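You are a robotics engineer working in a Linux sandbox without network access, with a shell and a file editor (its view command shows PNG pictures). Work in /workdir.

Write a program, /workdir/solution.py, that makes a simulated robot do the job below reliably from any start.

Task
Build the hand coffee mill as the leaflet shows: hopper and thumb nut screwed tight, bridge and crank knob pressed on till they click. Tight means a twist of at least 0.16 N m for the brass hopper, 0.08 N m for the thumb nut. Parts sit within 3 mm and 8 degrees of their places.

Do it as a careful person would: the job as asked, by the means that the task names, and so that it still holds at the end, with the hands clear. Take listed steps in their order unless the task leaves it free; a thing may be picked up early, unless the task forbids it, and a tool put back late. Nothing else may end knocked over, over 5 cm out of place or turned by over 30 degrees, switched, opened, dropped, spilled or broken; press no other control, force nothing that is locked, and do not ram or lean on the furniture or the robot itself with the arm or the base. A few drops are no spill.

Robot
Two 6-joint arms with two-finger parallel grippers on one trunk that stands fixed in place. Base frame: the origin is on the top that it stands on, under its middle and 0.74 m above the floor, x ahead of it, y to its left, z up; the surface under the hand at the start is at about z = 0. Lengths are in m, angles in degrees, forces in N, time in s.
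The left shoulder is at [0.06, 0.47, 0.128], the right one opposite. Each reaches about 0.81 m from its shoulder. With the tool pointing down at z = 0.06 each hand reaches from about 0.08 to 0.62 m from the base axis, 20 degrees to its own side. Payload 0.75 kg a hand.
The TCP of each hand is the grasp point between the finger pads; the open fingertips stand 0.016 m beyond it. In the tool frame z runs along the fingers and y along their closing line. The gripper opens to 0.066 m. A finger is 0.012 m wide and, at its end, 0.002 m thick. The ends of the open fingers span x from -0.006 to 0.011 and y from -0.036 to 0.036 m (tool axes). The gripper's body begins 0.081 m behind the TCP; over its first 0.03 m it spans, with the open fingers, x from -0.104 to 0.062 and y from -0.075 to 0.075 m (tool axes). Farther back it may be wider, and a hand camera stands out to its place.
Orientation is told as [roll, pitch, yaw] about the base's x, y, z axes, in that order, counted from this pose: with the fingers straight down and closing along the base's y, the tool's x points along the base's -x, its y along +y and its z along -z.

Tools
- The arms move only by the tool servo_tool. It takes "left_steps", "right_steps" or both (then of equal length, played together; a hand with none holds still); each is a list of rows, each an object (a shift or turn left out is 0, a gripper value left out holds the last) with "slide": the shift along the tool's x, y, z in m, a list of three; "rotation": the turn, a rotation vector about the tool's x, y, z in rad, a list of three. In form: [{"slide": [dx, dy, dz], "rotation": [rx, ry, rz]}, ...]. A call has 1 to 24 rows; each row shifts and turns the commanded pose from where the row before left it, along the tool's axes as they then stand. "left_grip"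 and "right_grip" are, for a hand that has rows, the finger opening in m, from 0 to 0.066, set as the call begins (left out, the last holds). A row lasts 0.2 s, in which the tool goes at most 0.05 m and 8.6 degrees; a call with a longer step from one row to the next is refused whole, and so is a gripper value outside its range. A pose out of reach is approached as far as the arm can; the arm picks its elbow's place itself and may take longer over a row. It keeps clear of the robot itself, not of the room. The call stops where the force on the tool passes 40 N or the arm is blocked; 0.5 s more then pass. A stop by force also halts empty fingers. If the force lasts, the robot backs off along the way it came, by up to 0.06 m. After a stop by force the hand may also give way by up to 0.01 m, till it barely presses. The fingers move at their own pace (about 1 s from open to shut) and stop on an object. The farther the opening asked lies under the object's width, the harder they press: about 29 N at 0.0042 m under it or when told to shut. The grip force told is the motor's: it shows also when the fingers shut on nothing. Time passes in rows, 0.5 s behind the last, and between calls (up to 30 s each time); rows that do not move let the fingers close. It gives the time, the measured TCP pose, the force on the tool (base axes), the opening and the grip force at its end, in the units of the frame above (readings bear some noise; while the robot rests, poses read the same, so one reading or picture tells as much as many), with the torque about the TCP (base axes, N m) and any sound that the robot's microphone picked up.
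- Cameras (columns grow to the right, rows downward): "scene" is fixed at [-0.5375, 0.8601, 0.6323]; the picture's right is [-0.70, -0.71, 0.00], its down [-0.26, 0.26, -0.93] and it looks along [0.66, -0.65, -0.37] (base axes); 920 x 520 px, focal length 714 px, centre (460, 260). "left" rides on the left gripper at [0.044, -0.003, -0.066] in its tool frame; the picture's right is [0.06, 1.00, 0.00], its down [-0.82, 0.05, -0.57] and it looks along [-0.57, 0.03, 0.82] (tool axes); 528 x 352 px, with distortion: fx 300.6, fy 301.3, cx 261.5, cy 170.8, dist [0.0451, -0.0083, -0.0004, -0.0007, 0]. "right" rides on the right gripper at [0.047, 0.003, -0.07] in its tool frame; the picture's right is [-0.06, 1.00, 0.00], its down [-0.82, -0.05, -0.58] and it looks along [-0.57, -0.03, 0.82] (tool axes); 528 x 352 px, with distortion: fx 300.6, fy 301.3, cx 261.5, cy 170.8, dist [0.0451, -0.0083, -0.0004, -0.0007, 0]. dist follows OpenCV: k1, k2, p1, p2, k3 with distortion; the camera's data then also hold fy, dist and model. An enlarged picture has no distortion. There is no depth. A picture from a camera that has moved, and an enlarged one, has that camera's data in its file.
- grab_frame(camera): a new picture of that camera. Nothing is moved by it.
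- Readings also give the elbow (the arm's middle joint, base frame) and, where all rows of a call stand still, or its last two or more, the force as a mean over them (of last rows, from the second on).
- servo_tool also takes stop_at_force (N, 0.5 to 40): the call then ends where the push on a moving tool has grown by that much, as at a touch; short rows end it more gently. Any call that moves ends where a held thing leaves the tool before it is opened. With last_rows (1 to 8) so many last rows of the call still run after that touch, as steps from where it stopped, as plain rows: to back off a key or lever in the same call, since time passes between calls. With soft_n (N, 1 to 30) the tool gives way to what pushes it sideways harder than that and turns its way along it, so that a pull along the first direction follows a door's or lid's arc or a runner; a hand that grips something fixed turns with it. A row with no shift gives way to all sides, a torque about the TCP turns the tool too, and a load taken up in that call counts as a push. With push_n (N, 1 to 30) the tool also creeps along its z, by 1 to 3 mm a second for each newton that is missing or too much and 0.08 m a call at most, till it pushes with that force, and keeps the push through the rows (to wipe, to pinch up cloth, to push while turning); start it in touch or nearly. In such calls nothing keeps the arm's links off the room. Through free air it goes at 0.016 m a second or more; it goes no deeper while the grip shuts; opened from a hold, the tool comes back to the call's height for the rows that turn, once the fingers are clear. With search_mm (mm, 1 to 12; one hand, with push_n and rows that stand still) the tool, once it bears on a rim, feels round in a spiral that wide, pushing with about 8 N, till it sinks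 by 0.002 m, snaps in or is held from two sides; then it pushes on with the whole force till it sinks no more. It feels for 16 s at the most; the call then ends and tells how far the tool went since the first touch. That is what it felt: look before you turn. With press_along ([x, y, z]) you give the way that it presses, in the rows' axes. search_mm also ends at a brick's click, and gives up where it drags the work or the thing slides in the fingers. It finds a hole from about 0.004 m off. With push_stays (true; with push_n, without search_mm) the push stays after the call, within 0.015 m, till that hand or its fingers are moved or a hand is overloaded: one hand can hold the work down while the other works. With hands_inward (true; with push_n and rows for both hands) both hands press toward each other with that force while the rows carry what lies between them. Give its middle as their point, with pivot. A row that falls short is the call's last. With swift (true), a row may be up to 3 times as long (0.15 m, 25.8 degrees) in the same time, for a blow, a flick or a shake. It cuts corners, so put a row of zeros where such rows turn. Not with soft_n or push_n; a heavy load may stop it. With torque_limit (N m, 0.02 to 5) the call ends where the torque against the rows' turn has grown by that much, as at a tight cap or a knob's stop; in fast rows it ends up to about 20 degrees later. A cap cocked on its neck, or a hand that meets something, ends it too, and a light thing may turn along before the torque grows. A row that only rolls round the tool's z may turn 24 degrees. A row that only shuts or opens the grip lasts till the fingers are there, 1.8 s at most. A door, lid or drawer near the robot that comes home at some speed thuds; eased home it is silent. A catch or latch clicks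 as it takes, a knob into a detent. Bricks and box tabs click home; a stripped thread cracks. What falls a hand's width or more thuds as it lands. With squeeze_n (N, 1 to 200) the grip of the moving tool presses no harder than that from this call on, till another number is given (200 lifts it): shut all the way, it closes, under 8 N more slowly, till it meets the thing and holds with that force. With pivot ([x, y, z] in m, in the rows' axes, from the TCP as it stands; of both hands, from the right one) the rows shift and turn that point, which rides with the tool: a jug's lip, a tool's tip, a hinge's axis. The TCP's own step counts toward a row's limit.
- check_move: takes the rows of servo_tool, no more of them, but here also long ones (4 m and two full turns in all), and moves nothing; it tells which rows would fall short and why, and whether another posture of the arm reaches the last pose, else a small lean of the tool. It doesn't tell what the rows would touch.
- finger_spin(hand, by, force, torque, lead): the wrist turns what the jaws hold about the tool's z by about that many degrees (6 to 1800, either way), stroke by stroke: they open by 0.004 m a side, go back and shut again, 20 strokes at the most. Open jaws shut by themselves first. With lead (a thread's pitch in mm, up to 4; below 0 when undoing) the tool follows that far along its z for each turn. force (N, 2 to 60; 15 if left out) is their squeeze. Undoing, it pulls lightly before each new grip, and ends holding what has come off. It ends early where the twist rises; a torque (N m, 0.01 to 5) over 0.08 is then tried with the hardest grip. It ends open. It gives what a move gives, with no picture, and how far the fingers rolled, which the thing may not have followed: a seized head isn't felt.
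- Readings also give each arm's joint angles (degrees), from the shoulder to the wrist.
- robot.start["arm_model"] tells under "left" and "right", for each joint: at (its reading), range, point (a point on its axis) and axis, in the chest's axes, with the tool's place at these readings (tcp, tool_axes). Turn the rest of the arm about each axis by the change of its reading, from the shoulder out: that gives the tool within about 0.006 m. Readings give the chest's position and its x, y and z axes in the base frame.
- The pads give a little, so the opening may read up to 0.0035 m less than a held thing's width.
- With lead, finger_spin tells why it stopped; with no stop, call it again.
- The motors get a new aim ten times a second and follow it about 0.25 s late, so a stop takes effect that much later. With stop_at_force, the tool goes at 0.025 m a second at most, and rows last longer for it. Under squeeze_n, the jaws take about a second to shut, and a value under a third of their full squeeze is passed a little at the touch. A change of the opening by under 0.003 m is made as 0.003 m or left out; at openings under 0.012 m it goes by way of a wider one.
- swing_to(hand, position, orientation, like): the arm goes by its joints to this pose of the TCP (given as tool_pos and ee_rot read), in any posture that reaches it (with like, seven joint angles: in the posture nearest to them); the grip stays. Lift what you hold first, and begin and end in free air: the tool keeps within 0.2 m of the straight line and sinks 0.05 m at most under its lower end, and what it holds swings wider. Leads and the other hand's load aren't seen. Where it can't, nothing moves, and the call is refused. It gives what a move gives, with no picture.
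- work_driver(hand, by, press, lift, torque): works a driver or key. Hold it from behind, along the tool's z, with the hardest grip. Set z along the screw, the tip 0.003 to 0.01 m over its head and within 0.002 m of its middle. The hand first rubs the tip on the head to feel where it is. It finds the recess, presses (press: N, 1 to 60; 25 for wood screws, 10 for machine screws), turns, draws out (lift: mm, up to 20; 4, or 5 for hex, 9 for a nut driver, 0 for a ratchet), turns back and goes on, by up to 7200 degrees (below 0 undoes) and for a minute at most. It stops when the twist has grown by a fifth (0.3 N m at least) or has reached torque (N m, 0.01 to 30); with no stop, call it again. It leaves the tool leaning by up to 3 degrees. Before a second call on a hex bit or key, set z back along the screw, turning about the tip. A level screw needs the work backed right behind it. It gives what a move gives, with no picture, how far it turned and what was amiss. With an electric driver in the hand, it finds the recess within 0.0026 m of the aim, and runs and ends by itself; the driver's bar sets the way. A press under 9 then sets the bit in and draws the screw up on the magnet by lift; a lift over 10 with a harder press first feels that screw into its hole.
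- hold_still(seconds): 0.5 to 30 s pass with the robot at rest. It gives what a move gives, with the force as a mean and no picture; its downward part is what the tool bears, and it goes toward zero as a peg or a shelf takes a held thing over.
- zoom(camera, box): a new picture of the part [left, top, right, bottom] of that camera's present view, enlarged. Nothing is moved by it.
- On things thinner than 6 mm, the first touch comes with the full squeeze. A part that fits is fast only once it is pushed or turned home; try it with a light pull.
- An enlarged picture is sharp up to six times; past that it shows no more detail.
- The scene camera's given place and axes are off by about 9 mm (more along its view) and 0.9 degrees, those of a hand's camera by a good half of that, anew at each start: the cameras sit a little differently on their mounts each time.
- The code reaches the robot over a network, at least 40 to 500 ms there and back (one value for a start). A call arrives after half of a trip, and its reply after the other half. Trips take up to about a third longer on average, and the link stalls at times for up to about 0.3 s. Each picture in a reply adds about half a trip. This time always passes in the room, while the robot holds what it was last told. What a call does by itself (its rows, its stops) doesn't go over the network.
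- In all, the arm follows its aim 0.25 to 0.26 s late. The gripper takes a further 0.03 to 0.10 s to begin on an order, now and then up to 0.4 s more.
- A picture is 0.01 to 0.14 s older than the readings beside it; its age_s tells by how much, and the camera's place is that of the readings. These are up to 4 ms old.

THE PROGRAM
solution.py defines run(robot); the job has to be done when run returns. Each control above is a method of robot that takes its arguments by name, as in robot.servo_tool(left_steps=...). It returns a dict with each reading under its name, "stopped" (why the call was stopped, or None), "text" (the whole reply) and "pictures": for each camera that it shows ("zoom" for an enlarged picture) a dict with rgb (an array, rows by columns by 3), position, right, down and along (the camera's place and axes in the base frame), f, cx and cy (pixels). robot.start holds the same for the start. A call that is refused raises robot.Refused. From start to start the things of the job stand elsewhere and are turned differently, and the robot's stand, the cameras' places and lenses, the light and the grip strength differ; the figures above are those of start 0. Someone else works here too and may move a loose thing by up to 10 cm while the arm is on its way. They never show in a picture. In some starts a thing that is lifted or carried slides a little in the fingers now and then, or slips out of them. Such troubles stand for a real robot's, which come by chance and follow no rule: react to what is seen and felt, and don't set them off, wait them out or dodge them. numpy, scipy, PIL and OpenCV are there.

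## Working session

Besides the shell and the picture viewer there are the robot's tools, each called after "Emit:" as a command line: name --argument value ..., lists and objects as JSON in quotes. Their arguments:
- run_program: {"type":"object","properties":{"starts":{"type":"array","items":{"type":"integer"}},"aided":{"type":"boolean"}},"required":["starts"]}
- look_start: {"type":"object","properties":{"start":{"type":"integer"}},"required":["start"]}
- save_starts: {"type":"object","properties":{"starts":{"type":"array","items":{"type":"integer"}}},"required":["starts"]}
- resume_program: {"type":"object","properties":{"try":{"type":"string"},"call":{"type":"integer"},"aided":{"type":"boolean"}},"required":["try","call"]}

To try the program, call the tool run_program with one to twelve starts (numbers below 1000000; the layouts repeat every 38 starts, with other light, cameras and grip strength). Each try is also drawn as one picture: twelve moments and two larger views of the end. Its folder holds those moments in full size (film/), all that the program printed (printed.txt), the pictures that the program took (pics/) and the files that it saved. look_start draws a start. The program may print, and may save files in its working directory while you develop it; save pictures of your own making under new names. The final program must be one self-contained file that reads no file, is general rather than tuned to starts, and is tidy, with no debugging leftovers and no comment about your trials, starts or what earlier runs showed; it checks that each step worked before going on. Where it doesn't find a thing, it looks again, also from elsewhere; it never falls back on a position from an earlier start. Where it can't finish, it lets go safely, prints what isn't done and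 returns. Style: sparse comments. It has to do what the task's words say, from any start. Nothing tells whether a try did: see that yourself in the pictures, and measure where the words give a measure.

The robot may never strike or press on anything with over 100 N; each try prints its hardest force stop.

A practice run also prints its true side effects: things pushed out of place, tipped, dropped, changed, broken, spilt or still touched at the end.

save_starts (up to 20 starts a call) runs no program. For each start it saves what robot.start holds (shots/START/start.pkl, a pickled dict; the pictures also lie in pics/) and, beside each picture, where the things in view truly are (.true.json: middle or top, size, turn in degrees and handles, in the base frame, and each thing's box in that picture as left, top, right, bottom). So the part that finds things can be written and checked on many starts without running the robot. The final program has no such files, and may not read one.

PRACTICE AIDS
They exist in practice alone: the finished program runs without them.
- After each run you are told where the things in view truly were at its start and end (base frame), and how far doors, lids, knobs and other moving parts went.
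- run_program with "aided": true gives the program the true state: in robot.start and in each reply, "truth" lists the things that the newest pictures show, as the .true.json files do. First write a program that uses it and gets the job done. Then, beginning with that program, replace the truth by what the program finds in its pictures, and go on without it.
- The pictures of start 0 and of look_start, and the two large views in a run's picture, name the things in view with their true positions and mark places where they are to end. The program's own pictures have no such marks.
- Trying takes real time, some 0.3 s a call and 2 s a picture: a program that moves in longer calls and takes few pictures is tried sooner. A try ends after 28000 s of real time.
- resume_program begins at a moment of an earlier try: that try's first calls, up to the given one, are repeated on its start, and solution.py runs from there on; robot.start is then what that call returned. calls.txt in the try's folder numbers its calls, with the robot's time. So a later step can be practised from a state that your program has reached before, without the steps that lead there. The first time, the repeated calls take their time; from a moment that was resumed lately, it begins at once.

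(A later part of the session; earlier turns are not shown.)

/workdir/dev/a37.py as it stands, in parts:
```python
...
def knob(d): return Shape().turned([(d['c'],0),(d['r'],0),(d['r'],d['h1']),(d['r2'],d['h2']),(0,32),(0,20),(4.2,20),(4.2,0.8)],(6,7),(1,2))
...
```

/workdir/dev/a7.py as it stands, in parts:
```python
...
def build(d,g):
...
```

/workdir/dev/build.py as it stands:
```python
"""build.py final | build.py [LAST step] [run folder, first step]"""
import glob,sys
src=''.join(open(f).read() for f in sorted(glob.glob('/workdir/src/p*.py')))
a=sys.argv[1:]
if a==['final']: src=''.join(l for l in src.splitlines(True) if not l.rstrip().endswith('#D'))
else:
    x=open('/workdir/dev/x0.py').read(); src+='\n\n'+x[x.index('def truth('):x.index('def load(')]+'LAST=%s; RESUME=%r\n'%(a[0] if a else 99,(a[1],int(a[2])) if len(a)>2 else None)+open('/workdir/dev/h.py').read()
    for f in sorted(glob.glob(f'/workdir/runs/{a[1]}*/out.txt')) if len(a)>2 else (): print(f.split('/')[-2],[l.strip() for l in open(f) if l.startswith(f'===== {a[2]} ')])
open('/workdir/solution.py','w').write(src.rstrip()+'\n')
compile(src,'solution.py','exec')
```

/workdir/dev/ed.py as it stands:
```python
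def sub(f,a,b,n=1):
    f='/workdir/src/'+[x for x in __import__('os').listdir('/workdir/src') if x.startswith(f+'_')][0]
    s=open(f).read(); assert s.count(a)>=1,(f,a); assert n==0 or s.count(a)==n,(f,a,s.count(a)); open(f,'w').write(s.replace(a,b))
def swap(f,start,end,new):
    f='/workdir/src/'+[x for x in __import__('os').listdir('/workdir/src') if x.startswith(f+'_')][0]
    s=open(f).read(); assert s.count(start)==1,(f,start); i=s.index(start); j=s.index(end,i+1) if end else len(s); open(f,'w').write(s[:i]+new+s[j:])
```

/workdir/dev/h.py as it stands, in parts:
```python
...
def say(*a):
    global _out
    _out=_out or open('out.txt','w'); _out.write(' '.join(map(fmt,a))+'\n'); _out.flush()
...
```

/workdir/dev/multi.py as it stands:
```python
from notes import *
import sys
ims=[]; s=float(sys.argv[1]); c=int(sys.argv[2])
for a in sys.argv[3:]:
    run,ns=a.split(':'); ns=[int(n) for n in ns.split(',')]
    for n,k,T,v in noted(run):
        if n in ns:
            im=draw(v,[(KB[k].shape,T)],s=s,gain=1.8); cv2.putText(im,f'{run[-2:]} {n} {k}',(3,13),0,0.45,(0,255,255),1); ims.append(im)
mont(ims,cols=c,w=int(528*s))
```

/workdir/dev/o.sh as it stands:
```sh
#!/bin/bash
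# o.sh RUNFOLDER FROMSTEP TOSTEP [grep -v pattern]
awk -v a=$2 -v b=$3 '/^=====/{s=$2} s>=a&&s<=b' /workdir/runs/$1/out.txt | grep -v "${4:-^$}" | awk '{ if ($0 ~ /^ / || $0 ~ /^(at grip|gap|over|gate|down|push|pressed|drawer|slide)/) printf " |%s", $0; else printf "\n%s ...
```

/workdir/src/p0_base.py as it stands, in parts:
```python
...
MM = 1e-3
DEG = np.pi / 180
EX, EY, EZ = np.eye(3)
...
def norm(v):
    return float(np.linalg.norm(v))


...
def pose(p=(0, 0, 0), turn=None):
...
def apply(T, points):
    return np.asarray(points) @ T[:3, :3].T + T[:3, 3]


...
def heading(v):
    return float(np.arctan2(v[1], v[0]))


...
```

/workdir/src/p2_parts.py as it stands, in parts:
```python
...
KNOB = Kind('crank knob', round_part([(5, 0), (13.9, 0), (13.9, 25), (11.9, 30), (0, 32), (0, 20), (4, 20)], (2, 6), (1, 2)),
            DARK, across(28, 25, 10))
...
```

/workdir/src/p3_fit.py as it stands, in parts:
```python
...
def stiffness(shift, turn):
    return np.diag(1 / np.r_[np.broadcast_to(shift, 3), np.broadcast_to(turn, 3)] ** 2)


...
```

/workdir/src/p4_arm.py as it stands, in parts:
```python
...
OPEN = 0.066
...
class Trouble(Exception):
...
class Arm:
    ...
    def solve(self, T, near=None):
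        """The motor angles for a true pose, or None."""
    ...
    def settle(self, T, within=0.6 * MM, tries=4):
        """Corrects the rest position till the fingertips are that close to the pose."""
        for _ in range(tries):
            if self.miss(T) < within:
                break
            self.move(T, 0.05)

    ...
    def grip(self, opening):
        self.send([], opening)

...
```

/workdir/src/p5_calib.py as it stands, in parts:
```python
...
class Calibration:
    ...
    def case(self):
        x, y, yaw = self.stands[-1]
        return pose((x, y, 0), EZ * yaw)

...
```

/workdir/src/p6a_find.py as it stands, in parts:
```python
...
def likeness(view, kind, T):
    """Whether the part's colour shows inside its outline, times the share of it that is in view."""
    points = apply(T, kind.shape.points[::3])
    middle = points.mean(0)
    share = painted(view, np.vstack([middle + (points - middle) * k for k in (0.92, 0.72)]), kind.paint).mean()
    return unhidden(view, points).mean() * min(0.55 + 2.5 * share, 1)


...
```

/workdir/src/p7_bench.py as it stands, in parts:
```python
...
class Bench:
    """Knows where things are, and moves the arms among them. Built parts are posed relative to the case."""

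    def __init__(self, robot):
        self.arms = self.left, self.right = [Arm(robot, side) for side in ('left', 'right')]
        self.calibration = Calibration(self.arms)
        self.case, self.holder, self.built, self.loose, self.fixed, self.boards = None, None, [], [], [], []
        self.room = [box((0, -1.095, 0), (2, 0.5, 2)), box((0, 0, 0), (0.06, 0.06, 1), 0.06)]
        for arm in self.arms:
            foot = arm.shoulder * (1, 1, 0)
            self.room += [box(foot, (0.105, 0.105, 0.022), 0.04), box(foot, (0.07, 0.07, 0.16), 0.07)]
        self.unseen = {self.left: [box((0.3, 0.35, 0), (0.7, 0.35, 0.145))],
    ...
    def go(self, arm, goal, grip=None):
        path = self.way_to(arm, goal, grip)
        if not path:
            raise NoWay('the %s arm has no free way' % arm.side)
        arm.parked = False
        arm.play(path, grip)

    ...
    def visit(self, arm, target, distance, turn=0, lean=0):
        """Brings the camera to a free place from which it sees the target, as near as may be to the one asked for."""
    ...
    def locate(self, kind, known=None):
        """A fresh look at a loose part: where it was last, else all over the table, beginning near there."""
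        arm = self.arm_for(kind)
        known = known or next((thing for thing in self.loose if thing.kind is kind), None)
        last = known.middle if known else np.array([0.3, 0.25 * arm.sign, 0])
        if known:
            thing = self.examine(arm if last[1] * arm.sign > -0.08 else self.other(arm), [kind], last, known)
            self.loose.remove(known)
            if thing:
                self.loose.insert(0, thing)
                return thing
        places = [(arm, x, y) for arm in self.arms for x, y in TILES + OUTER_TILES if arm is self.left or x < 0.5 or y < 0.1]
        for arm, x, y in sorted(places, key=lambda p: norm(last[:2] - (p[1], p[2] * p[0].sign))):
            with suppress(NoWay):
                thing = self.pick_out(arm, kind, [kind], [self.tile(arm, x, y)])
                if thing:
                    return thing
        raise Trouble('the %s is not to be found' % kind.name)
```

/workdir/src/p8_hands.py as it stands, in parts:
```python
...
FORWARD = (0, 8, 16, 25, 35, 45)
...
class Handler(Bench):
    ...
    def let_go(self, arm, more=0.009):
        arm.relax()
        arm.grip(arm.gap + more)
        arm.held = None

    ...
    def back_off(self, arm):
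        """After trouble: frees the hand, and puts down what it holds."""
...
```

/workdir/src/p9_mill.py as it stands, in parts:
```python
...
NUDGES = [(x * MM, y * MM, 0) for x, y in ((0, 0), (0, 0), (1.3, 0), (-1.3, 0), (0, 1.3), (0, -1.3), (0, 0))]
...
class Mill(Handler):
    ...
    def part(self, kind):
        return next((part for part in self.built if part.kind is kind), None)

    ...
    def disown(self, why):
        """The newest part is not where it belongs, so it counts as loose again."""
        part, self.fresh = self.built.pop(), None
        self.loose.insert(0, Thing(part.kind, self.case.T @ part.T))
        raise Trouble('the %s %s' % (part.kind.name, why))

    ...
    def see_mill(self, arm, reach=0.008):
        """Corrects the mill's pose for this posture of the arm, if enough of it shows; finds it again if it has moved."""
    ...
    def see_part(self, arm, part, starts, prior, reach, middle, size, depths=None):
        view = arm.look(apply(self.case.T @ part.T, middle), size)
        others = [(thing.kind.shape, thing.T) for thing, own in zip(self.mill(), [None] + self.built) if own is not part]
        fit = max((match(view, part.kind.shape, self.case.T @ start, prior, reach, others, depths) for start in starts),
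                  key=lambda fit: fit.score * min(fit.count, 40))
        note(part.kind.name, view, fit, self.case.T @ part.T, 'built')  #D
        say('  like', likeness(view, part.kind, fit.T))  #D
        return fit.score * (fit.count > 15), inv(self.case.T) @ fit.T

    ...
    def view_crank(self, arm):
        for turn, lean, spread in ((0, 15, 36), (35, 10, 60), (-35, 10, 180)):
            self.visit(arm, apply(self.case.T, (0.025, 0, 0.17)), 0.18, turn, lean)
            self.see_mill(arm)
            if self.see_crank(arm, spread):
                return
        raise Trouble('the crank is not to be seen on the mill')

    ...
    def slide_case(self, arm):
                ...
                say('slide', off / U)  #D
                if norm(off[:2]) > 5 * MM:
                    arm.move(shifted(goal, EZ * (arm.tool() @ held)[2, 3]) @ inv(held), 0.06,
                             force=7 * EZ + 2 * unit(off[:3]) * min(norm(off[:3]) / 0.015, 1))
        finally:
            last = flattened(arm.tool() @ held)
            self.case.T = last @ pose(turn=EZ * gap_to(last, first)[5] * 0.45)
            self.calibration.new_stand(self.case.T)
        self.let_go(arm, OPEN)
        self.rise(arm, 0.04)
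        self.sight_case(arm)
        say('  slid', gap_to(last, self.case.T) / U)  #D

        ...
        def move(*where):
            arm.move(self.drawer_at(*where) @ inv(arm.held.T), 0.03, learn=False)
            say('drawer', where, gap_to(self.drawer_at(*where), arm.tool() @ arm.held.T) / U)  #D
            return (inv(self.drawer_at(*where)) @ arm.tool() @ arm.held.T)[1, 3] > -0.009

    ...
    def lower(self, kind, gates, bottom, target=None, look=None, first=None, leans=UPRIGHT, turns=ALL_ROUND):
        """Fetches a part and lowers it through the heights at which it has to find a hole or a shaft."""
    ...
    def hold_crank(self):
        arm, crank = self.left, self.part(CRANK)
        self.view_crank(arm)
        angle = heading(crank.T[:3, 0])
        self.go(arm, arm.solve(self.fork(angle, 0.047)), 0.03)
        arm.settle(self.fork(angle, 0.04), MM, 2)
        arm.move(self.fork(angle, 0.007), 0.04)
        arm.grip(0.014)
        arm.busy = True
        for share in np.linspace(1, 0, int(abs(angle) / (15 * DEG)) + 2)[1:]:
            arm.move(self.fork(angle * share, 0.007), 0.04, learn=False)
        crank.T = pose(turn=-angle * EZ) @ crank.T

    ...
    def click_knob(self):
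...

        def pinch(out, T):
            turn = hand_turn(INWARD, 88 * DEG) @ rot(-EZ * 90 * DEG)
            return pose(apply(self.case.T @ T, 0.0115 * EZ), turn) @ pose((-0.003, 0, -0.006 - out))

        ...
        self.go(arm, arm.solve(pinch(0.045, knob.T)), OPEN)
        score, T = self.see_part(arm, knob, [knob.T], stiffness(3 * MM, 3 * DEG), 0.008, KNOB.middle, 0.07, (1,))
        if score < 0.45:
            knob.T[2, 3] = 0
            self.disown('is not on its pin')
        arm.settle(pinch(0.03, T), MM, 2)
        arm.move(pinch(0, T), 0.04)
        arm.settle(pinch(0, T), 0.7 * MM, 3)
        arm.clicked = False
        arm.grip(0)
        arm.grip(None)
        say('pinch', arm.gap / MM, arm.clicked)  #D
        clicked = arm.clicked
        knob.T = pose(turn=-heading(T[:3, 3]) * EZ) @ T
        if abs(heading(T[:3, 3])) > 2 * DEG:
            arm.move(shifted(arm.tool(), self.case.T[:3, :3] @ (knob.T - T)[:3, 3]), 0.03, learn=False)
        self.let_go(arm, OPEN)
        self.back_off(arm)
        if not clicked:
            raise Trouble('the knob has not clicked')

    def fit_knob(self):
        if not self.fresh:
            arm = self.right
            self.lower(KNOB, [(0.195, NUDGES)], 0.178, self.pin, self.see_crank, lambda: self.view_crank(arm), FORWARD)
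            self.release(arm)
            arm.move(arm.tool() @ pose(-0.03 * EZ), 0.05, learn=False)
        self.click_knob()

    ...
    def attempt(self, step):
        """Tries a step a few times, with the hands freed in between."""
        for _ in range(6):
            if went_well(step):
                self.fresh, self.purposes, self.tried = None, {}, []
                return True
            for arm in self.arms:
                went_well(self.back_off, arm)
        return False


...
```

Emit:
resume_program --try "044_start47" --call 802 --aided true

```text
start 47: the program ran to its end; ended at 2965 s after 615 calls; force stops 0; side effects: none; picture: runs/045_start47/film.png
truly, at the start (base frame, m): mill case middle [0.331, -0.003, 0.045], turned -42.0 degrees; grounds drawer middle [0.231, 0.337, 0.029], turned 10.0 degrees; ball bearing middle [0.298, 0.245, 0.013], turned 38.0 degrees; ball bearing middle [0.153, 0.28, 0.004], turned -60.0 degrees; spindle middle [0.445, 0.345, 0.074], turned -90.0 degrees; cone burr middle [0.431, 0.14, 0.019], turned -87.0 degrees; ring burr middle [0.39, 0.368, 0.022], turned 33.0 degrees; hopper lid middle [0.227, -0.301, 0.015], turned 18.0 degrees; spacer middle [0.21, -0.374, 0.004], turned 92.0 degrees; crank middle [0.33, -0.368, 0.022], turned 118.0 degrees; brass hopper middle [0.489, 0.262, 0.04], turned 172.0 degrees; bearing bridge middle [0.249, -0.163, 0.016], turned -55.0 degrees; thumb nut middle [0.404, -0.212, 0.017], turned 28.0 degrees; crank knob middle [0.412, -0.136, 0.014], turned -172.0 degrees; burr board middle [0.36, 0.26, 0.017], turned -90.0 degrees; crank board middle [0.36, -0.29, 0.008], turned -90.0 degrees
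truly, at the end (base frame, m): mill case middle [0.2, 0.001, 0.045], turned 93.0 degrees; spindle middle [0.199, 0.001, 0.124], turned 144.0 degrees; cone burr middle [0.199, 0.001, 0.096], turned 155.0 degrees; ring burr middle [0.2, 0.001, 0.093], turned -15.0 degrees; hopper lid middle [0.2, 0.001, 0.156], turned -14.0 degrees; crank middle [0.2, 0.04, 0.181], turned 89.0 degrees; brass hopper middle [0.2, 0.001, 0.111], turned 126.0 degrees; bearing bridge middle [0.2, 0.001, 0.143], turned 26.0 degrees; thumb nut middle [0.2, 0.001, 0.186], turned -10.0 degrees; crank knob middle [0.201, 0.081, 0.192], turned 109.0 degrees; crank board middle [0.36, -0.29, 0.008], turned -90.0 degrees; burr board middle [0.36, 0.26, 0.017], turned -90.0 degrees; mill leaflet middle [0.63, -0.275, 0.133], turned -90.0 degrees
truly, parts that move: tasting box lid flap turns from 90 (shut) to 0 (open) degrees: 0 at the start, 0 to 0 on the way, 0 at the end
Trouble: the crank knob is not on its pin.
Trouble: the crank knob is not to be found.
Trouble: the crank knob is not to be found.
Trouble: the crank knob is not to be found.
Trouble: the crank knob is not to be found.
Trouble: the crank knob is not to be found.
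Not done from the crank knob
```

```bash
cd /workdir; ls -t runs | head -3
```

```text
045_start47
044_start58
044_start38
```

```bash
cd /workdir; W=1500 dev/o.sh 045_start47 15 15 | head -8; head -3 runs/045_start47/calls.txt; ls -la --time-style=full-iso runs/045_start47 | head -20
```

```text
===== 15 the crank knob call 802 t 0 | see#806 crank knob 0.77 | see#808 crank knob 0.72 
examined crank knob 0.72 0 2 crank knob [406.1 -141.0 13.6] 90.2
grip crank knob 47.6 (45.0 0.040 [62.4 56.0 47.5 -38.5 103.2 -28.5]) | see#810 crank knob 0.82 94 [-0.2 -1.0 1.6 -0.2 0 0.0] |at grip [0.05 0.00 0.53] |gap 26.6 | held#816 crank knob 0.88 59 [0 1.5 -0.5 0.8 -0.1 -0.4] | see#818 mill 0.83 260 [1.3 -2.2 -1.0 -0.5 0.2 -1.9] | built#819 crank 0.77 60 [-0.7 5.8 0.3 2.6 -1.7 0.3] | like 0.32 | see#821 mill 0.00 [0.00 0.00 -0.04 0.38 -0.16 0.00] | held#822 crank knob 0.93 59 [0.01 0.01 0.03 0.10 -0.03 0.01] | built#823 crank 0.71 43 [-0.7 -3.9 -0.1 3.5 0.5 -0.1] | like 0.226 |over 0.195 [1.2 0 2.9 0 -0.3 -0.1] |gate 0.195 0 -7.5 |down 0.177 -0.41 | see#837 mill 0.59 481 [-0.14 1.06 0.15 0.10 0.05 -0.10] | built#838 crank 0.79 46 [0.8 0 0.1 -5.7 0.9 -0.9] | like 1.00 | built#841 crank knob 0.42 77 [-4.2 -2.4 1.6 0.6 -1.6 0.2] | like 1.00
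!! 841 Trouble: the crank knob is not on its pin.
examined crank knob 0.112
try crank knob 0.32 [217.1 -183.7 20.4]
examined crank knob 0.146
1 1.4 s servo_tool
2 1.6 s zoom
3 3.2 s servo_tool
total 18296
drwxr-xr-x  4 agent agent     4096 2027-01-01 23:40:04.144423450 +0000 .
drwxr-xr-x 92 agent agent     4096 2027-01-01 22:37:19.208264651 +0000 ..
-rw-r--r--  1 agent agent    31294 1970-01-01 00:00:00.000000000 +0000 calls.txt
-rw-r--r--  1 agent agent    26457 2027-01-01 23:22:25.672378805 +0000 ck_15.pkl
drwxr-xr-x  2 agent agent     4096 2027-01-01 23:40:03.964423442 +0000 film
-rw-r--r--  1 agent agent  1304705 1970-01-01 00:00:00.000000000 +0000 film.png
-rw-r--r--  1 agent agent 17196971 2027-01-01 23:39:07.240421050 +0000 log.pkl
-rw-r--r--  1 agent agent     3572 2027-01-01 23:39:05.764420987 +0000 out.txt
drwxr-xr-x  2 agent agent    20480 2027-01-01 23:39:05.745875375 +0000 pics
-rw-r--r--  1 agent agent      292 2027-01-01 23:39:05.764420987 +0000 printed.txt
-rw-r--r--  1 agent agent   120629 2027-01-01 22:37:19.212954778 +0000 solution.py
```

```bash
cd /workdir/dev; python3 multi.py 0.7 3 045_start47:816,819,822,823,838,841
```

```text
(no output)
```

View /tmp/a.png

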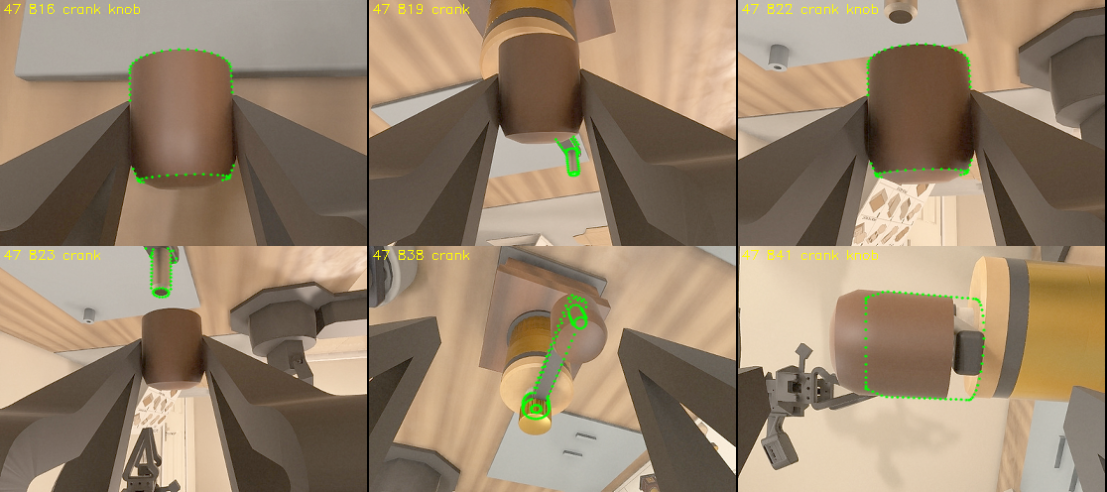

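```bash
cd /workdir/dev && cat > e3.py <<'E'
from ed import *
swap('p9','''        self.view_crank(arm)
        knob.T = inv''','''        arm.clicked = False
        arm.grip(0)''','''        def see_knob(depths):
            starts = [pose(turn=EZ * yaw * DEG) @ knob.T for yaw in (0, 15, -15)]
            score, T = self.see_part(arm, knob, starts, stiffness(4 * MM, 3 * DEG), 0.014, KNOB.middle, 0.085, depths)
            if score > 0.45:
                knob.T = T
            return score > 0.45

        knob.T = pose((*knob.T[:2, 3], 0.178))
        self.visit(arm, apply(self.case.T, (0.04, 0, 0.18)), 0.18, 0, 15)
        self.see_mill(arm)
        seen = see_knob(None)
        self.go(arm, arm.solve(pinch(0.045)), OPEN)
        if not see_knob((1,)) and not seen:
            knob.T[2, 3] = 0
            self.disown('is not on its pin')
        arm.settle(pinch(0.03), MM, 2)
        arm.move(pinch(0), 0.04)
        arm.settle(pinch(0), 0.7 * MM, 3)
''')
sub('p9','''        def pinch(out, T):''','''        def pinch(out):''')
sub('p9',"apply(self.case.T @ T, 0.0115 * EZ)","apply(self.case.T @ knob.T, 0.0115 * EZ)")
swap('p9','''        clicked = arm.clicked
''','''        self.let_go(arm, OPEN)
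        self.back_off(arm)''','''        clicked, astray = arm.clicked, heading(knob.T[:3, 3])
        if abs(astray) > 2 * DEG:
            knob.T = pose(turn=-astray * EZ) @ knob.T
            arm.move(pinch(0), 0.03, learn=False)
''')
sub('p9','''            self.lower(KNOB, [(0.195, NUDGES)], 0.178, self.pin, self.see_crank, lambda: self.view_crank(arm), FORWARD)
''','''            self.view_crank(arm)
            self.lower(KNOB, [(0.195, NUDGES)], 0.178, self.pin, self.see_crank, leans=FORWARD)
''')
sub('p9',"        say('  like', likeness(view, part.kind, fit.T))  #D\n","")
sub('p9',"self.fresh, self.purposes, self.tried = None, {}, []","self.fresh, self.purposes, self.tried, self.vain_searches = None, {}, [], 0")
sub('p7','''among them. Built parts are posed relative to the case."""
''','''among them. Built parts are posed relative to the case."""
    vain_searches = 0
''')
sub('p7','''        for arm, x, y in sorted(places, key=lambda p: norm(last[:2] - (p[1], p[2] * p[0].sign))):
''','''        places.sort(key=lambda p: norm(last[:2] - (p[1], p[2] * p[0].sign)))
        for arm, x, y in places if self.vain_searches < 2 else ():
''')
sub('p7','''        raise Trouble('the %s is not to be found' % kind.name)''','''        self.vain_searches += 1
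        raise Trouble('the %s is not to be found' % kind.name)''')
E
python3 e3.py; cd ..; python3 dev/build.py 99 044_start47 15
```

```text
044_start47 ['===== 15 the crank knob call 802 t 2725']
```

Emit:
resume_program --try "044_start47" --call 802 --aided true

```text
start 47: the program ran to its end; ended at 1785 s after 53 calls; force stops 0; side effects: none; picture: runs/046_start47/film.png
truly, at the start (base frame, m): mill case middle [0.331, -0.003, 0.045], turned -42.0 degrees; grounds drawer middle [0.231, 0.337, 0.029], turned 10.0 degrees; ball bearing middle [0.298, 0.245, 0.013], turned 38.0 degrees; ball bearing middle [0.153, 0.28, 0.004], turned -60.0 degrees; spindle middle [0.445, 0.345, 0.074], turned -90.0 degrees; cone burr middle [0.431, 0.14, 0.019], turned -87.0 degrees; ring burr middle [0.39, 0.368, 0.022], turned 33.0 degrees; hopper lid middle [0.227, -0.301, 0.015], turned 18.0 degrees; spacer middle [0.21, -0.374, 0.004], turned 92.0 degrees; crank middle [0.33, -0.368, 0.022], turned 118.0 degrees; brass hopper middle [0.489, 0.262, 0.04], turned 172.0 degrees; bearing bridge middle [0.249, -0.163, 0.016], turned -55.0 degrees; thumb nut middle [0.404, -0.212, 0.017], turned 28.0 degrees; crank knob middle [0.412, -0.136, 0.014], turned -172.0 degrees; burr board middle [0.36, 0.26, 0.017], turned -90.0 degrees; crank board middle [0.36, -0.29, 0.008], turned -90.0 degrees
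truly, at the end (base frame, m): mill case middle [0.2, 0.001, 0.045], turned 93.0 degrees; hopper lid middle [0.2, 0.001, 0.156], turned -12.0 degrees; spacer middle [0.2, 0.002, 0.166], turned -180.0 degrees; crank middle [0.198, 0.04, 0.181], turned 93.0 degrees; brass hopper middle [0.2, 0.001, 0.111], turned 126.0 degrees; bearing bridge middle [0.2, 0.001, 0.143], turned 26.0 degrees; thumb nut middle [0.2, 0.002, 0.186], turned -6.0 degrees; crank knob middle [0.196, 0.08, 0.19], turned 147.0 degrees; crank board middle [0.36, -0.29, 0.008], turned -90.0 degrees; burr board middle [0.36, 0.26, 0.017], turned -90.0 degrees; mill leaflet middle [0.63, -0.275, 0.133], turned -90.0 degrees
The mill is built. 855 152
```

```bash
cd /workdir; W=1800 dev/o.sh 046_start47 15 16 | head -20
```

```text
===== 15 the crank knob call 802 t 0 | see#806 mill 0.69 375 [1.4 -1.7 -0.6 -0.4 0.1 -1.9] | built#807 crank 0.77 105 [-0.8 1.3 0.3 6.2 0.0 1.2] | see#809 crank knob 0.79 | see#811 crank knob 0.73 
examined crank knob 0.73 0 2 crank knob [406.2 -140.9 13.7] 90.3
grip crank knob 47.7 (45.0 0.040 [62.4 56.1 47.3 -38.5 103.3 -28.5]) | see#813 crank knob 0.82 94 [-0.4 -1.2 1.8 -0.1 0 0.1] |at grip [-0.14 -1.28 -0.60] |gap 26.2 | held#820 crank knob 0.87 61 [0.2 1.0 -1.1 1.7 0 -0.2] | see#823 mill 0.00 [0.00 0.00 -0.50 0.29 -0.13 0.00] | held#824 crank knob 0.92 61 [0.03 0.03 0.06 0.19 -0.10 0.02] | built#825 crank 0.71 33 [-0.00 0.31 -0.12 -1.06 -0.92 -0.97] |over 0.195 [0.2 0.3 3.1 -0.1 0 0.1] |gate 0.195 0 -8.2 |down 0.177 0.163 | see#837 mill 0.58 467 [-0.22 0.27 -0.06 0.05 0.04 -0.02] | built#838 crank knob 0.90 94 [-1.1 0.4 -1.7 -2.0 -0.1 0.0] | built#841 crank knob 0.95 76 [-2.4 -1.7 0.4 -0.4 -0.2 0.0]
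pinch 39.1 True
TRUE case [200.0 1.0] y93 t0 z0..90 | lid [0.00 0.00] y-12 t0 z150..161 | spacer [0.00 1.00] y-180 t2 z161..170 | crank [-2.0 39.0] y93 t2 z166..196 | hopper [0.00 0.00] y126 t0 z80..142 | bridge [0.00 0.00] y26 t0 z136..150 | nut [0.00 1.00] y-6 t1 z178..194 | knob [-4.0 79.0] y147 t2 z174..207
===== 16 clearing the hands call 853 t 148
TRUE case [200.0 1.0] y93 t0 z0..90 | lid [0.00 0.00] y-12 t0 z150..161 | spacer [0.00 1.00] y-180 t2 z161..170 | crank [-2.0 39.0] y93 t2 z166..196 | hopper [0.00 0.00] y126 t0 z80..142 | bridge [0.00 0.00] y26 t0 z136..150 | nut [0.00 1.00] y-6 t1 z178..194 | knob [-4.0 79.0] y147 t2 z174..207
!! 855 The mill is built. 855 152
```

```bash
cd /workdir; ls -t runs | head -3; python3 dev/build.py 99
tail -5 solution.py | cut -c1-160
```

```text
046_start47
045_start47
044_start58
        except Exception: say(traceback.format_exc()); raise
        if number>1: tell()
        if not ok:
            print('Not done from',name); mill.attempt(mill.clear_hands); return
    print('The mill is built.' if LAST>15 else 'stopped as asked',robot.n,round(time.time()-t0))
```

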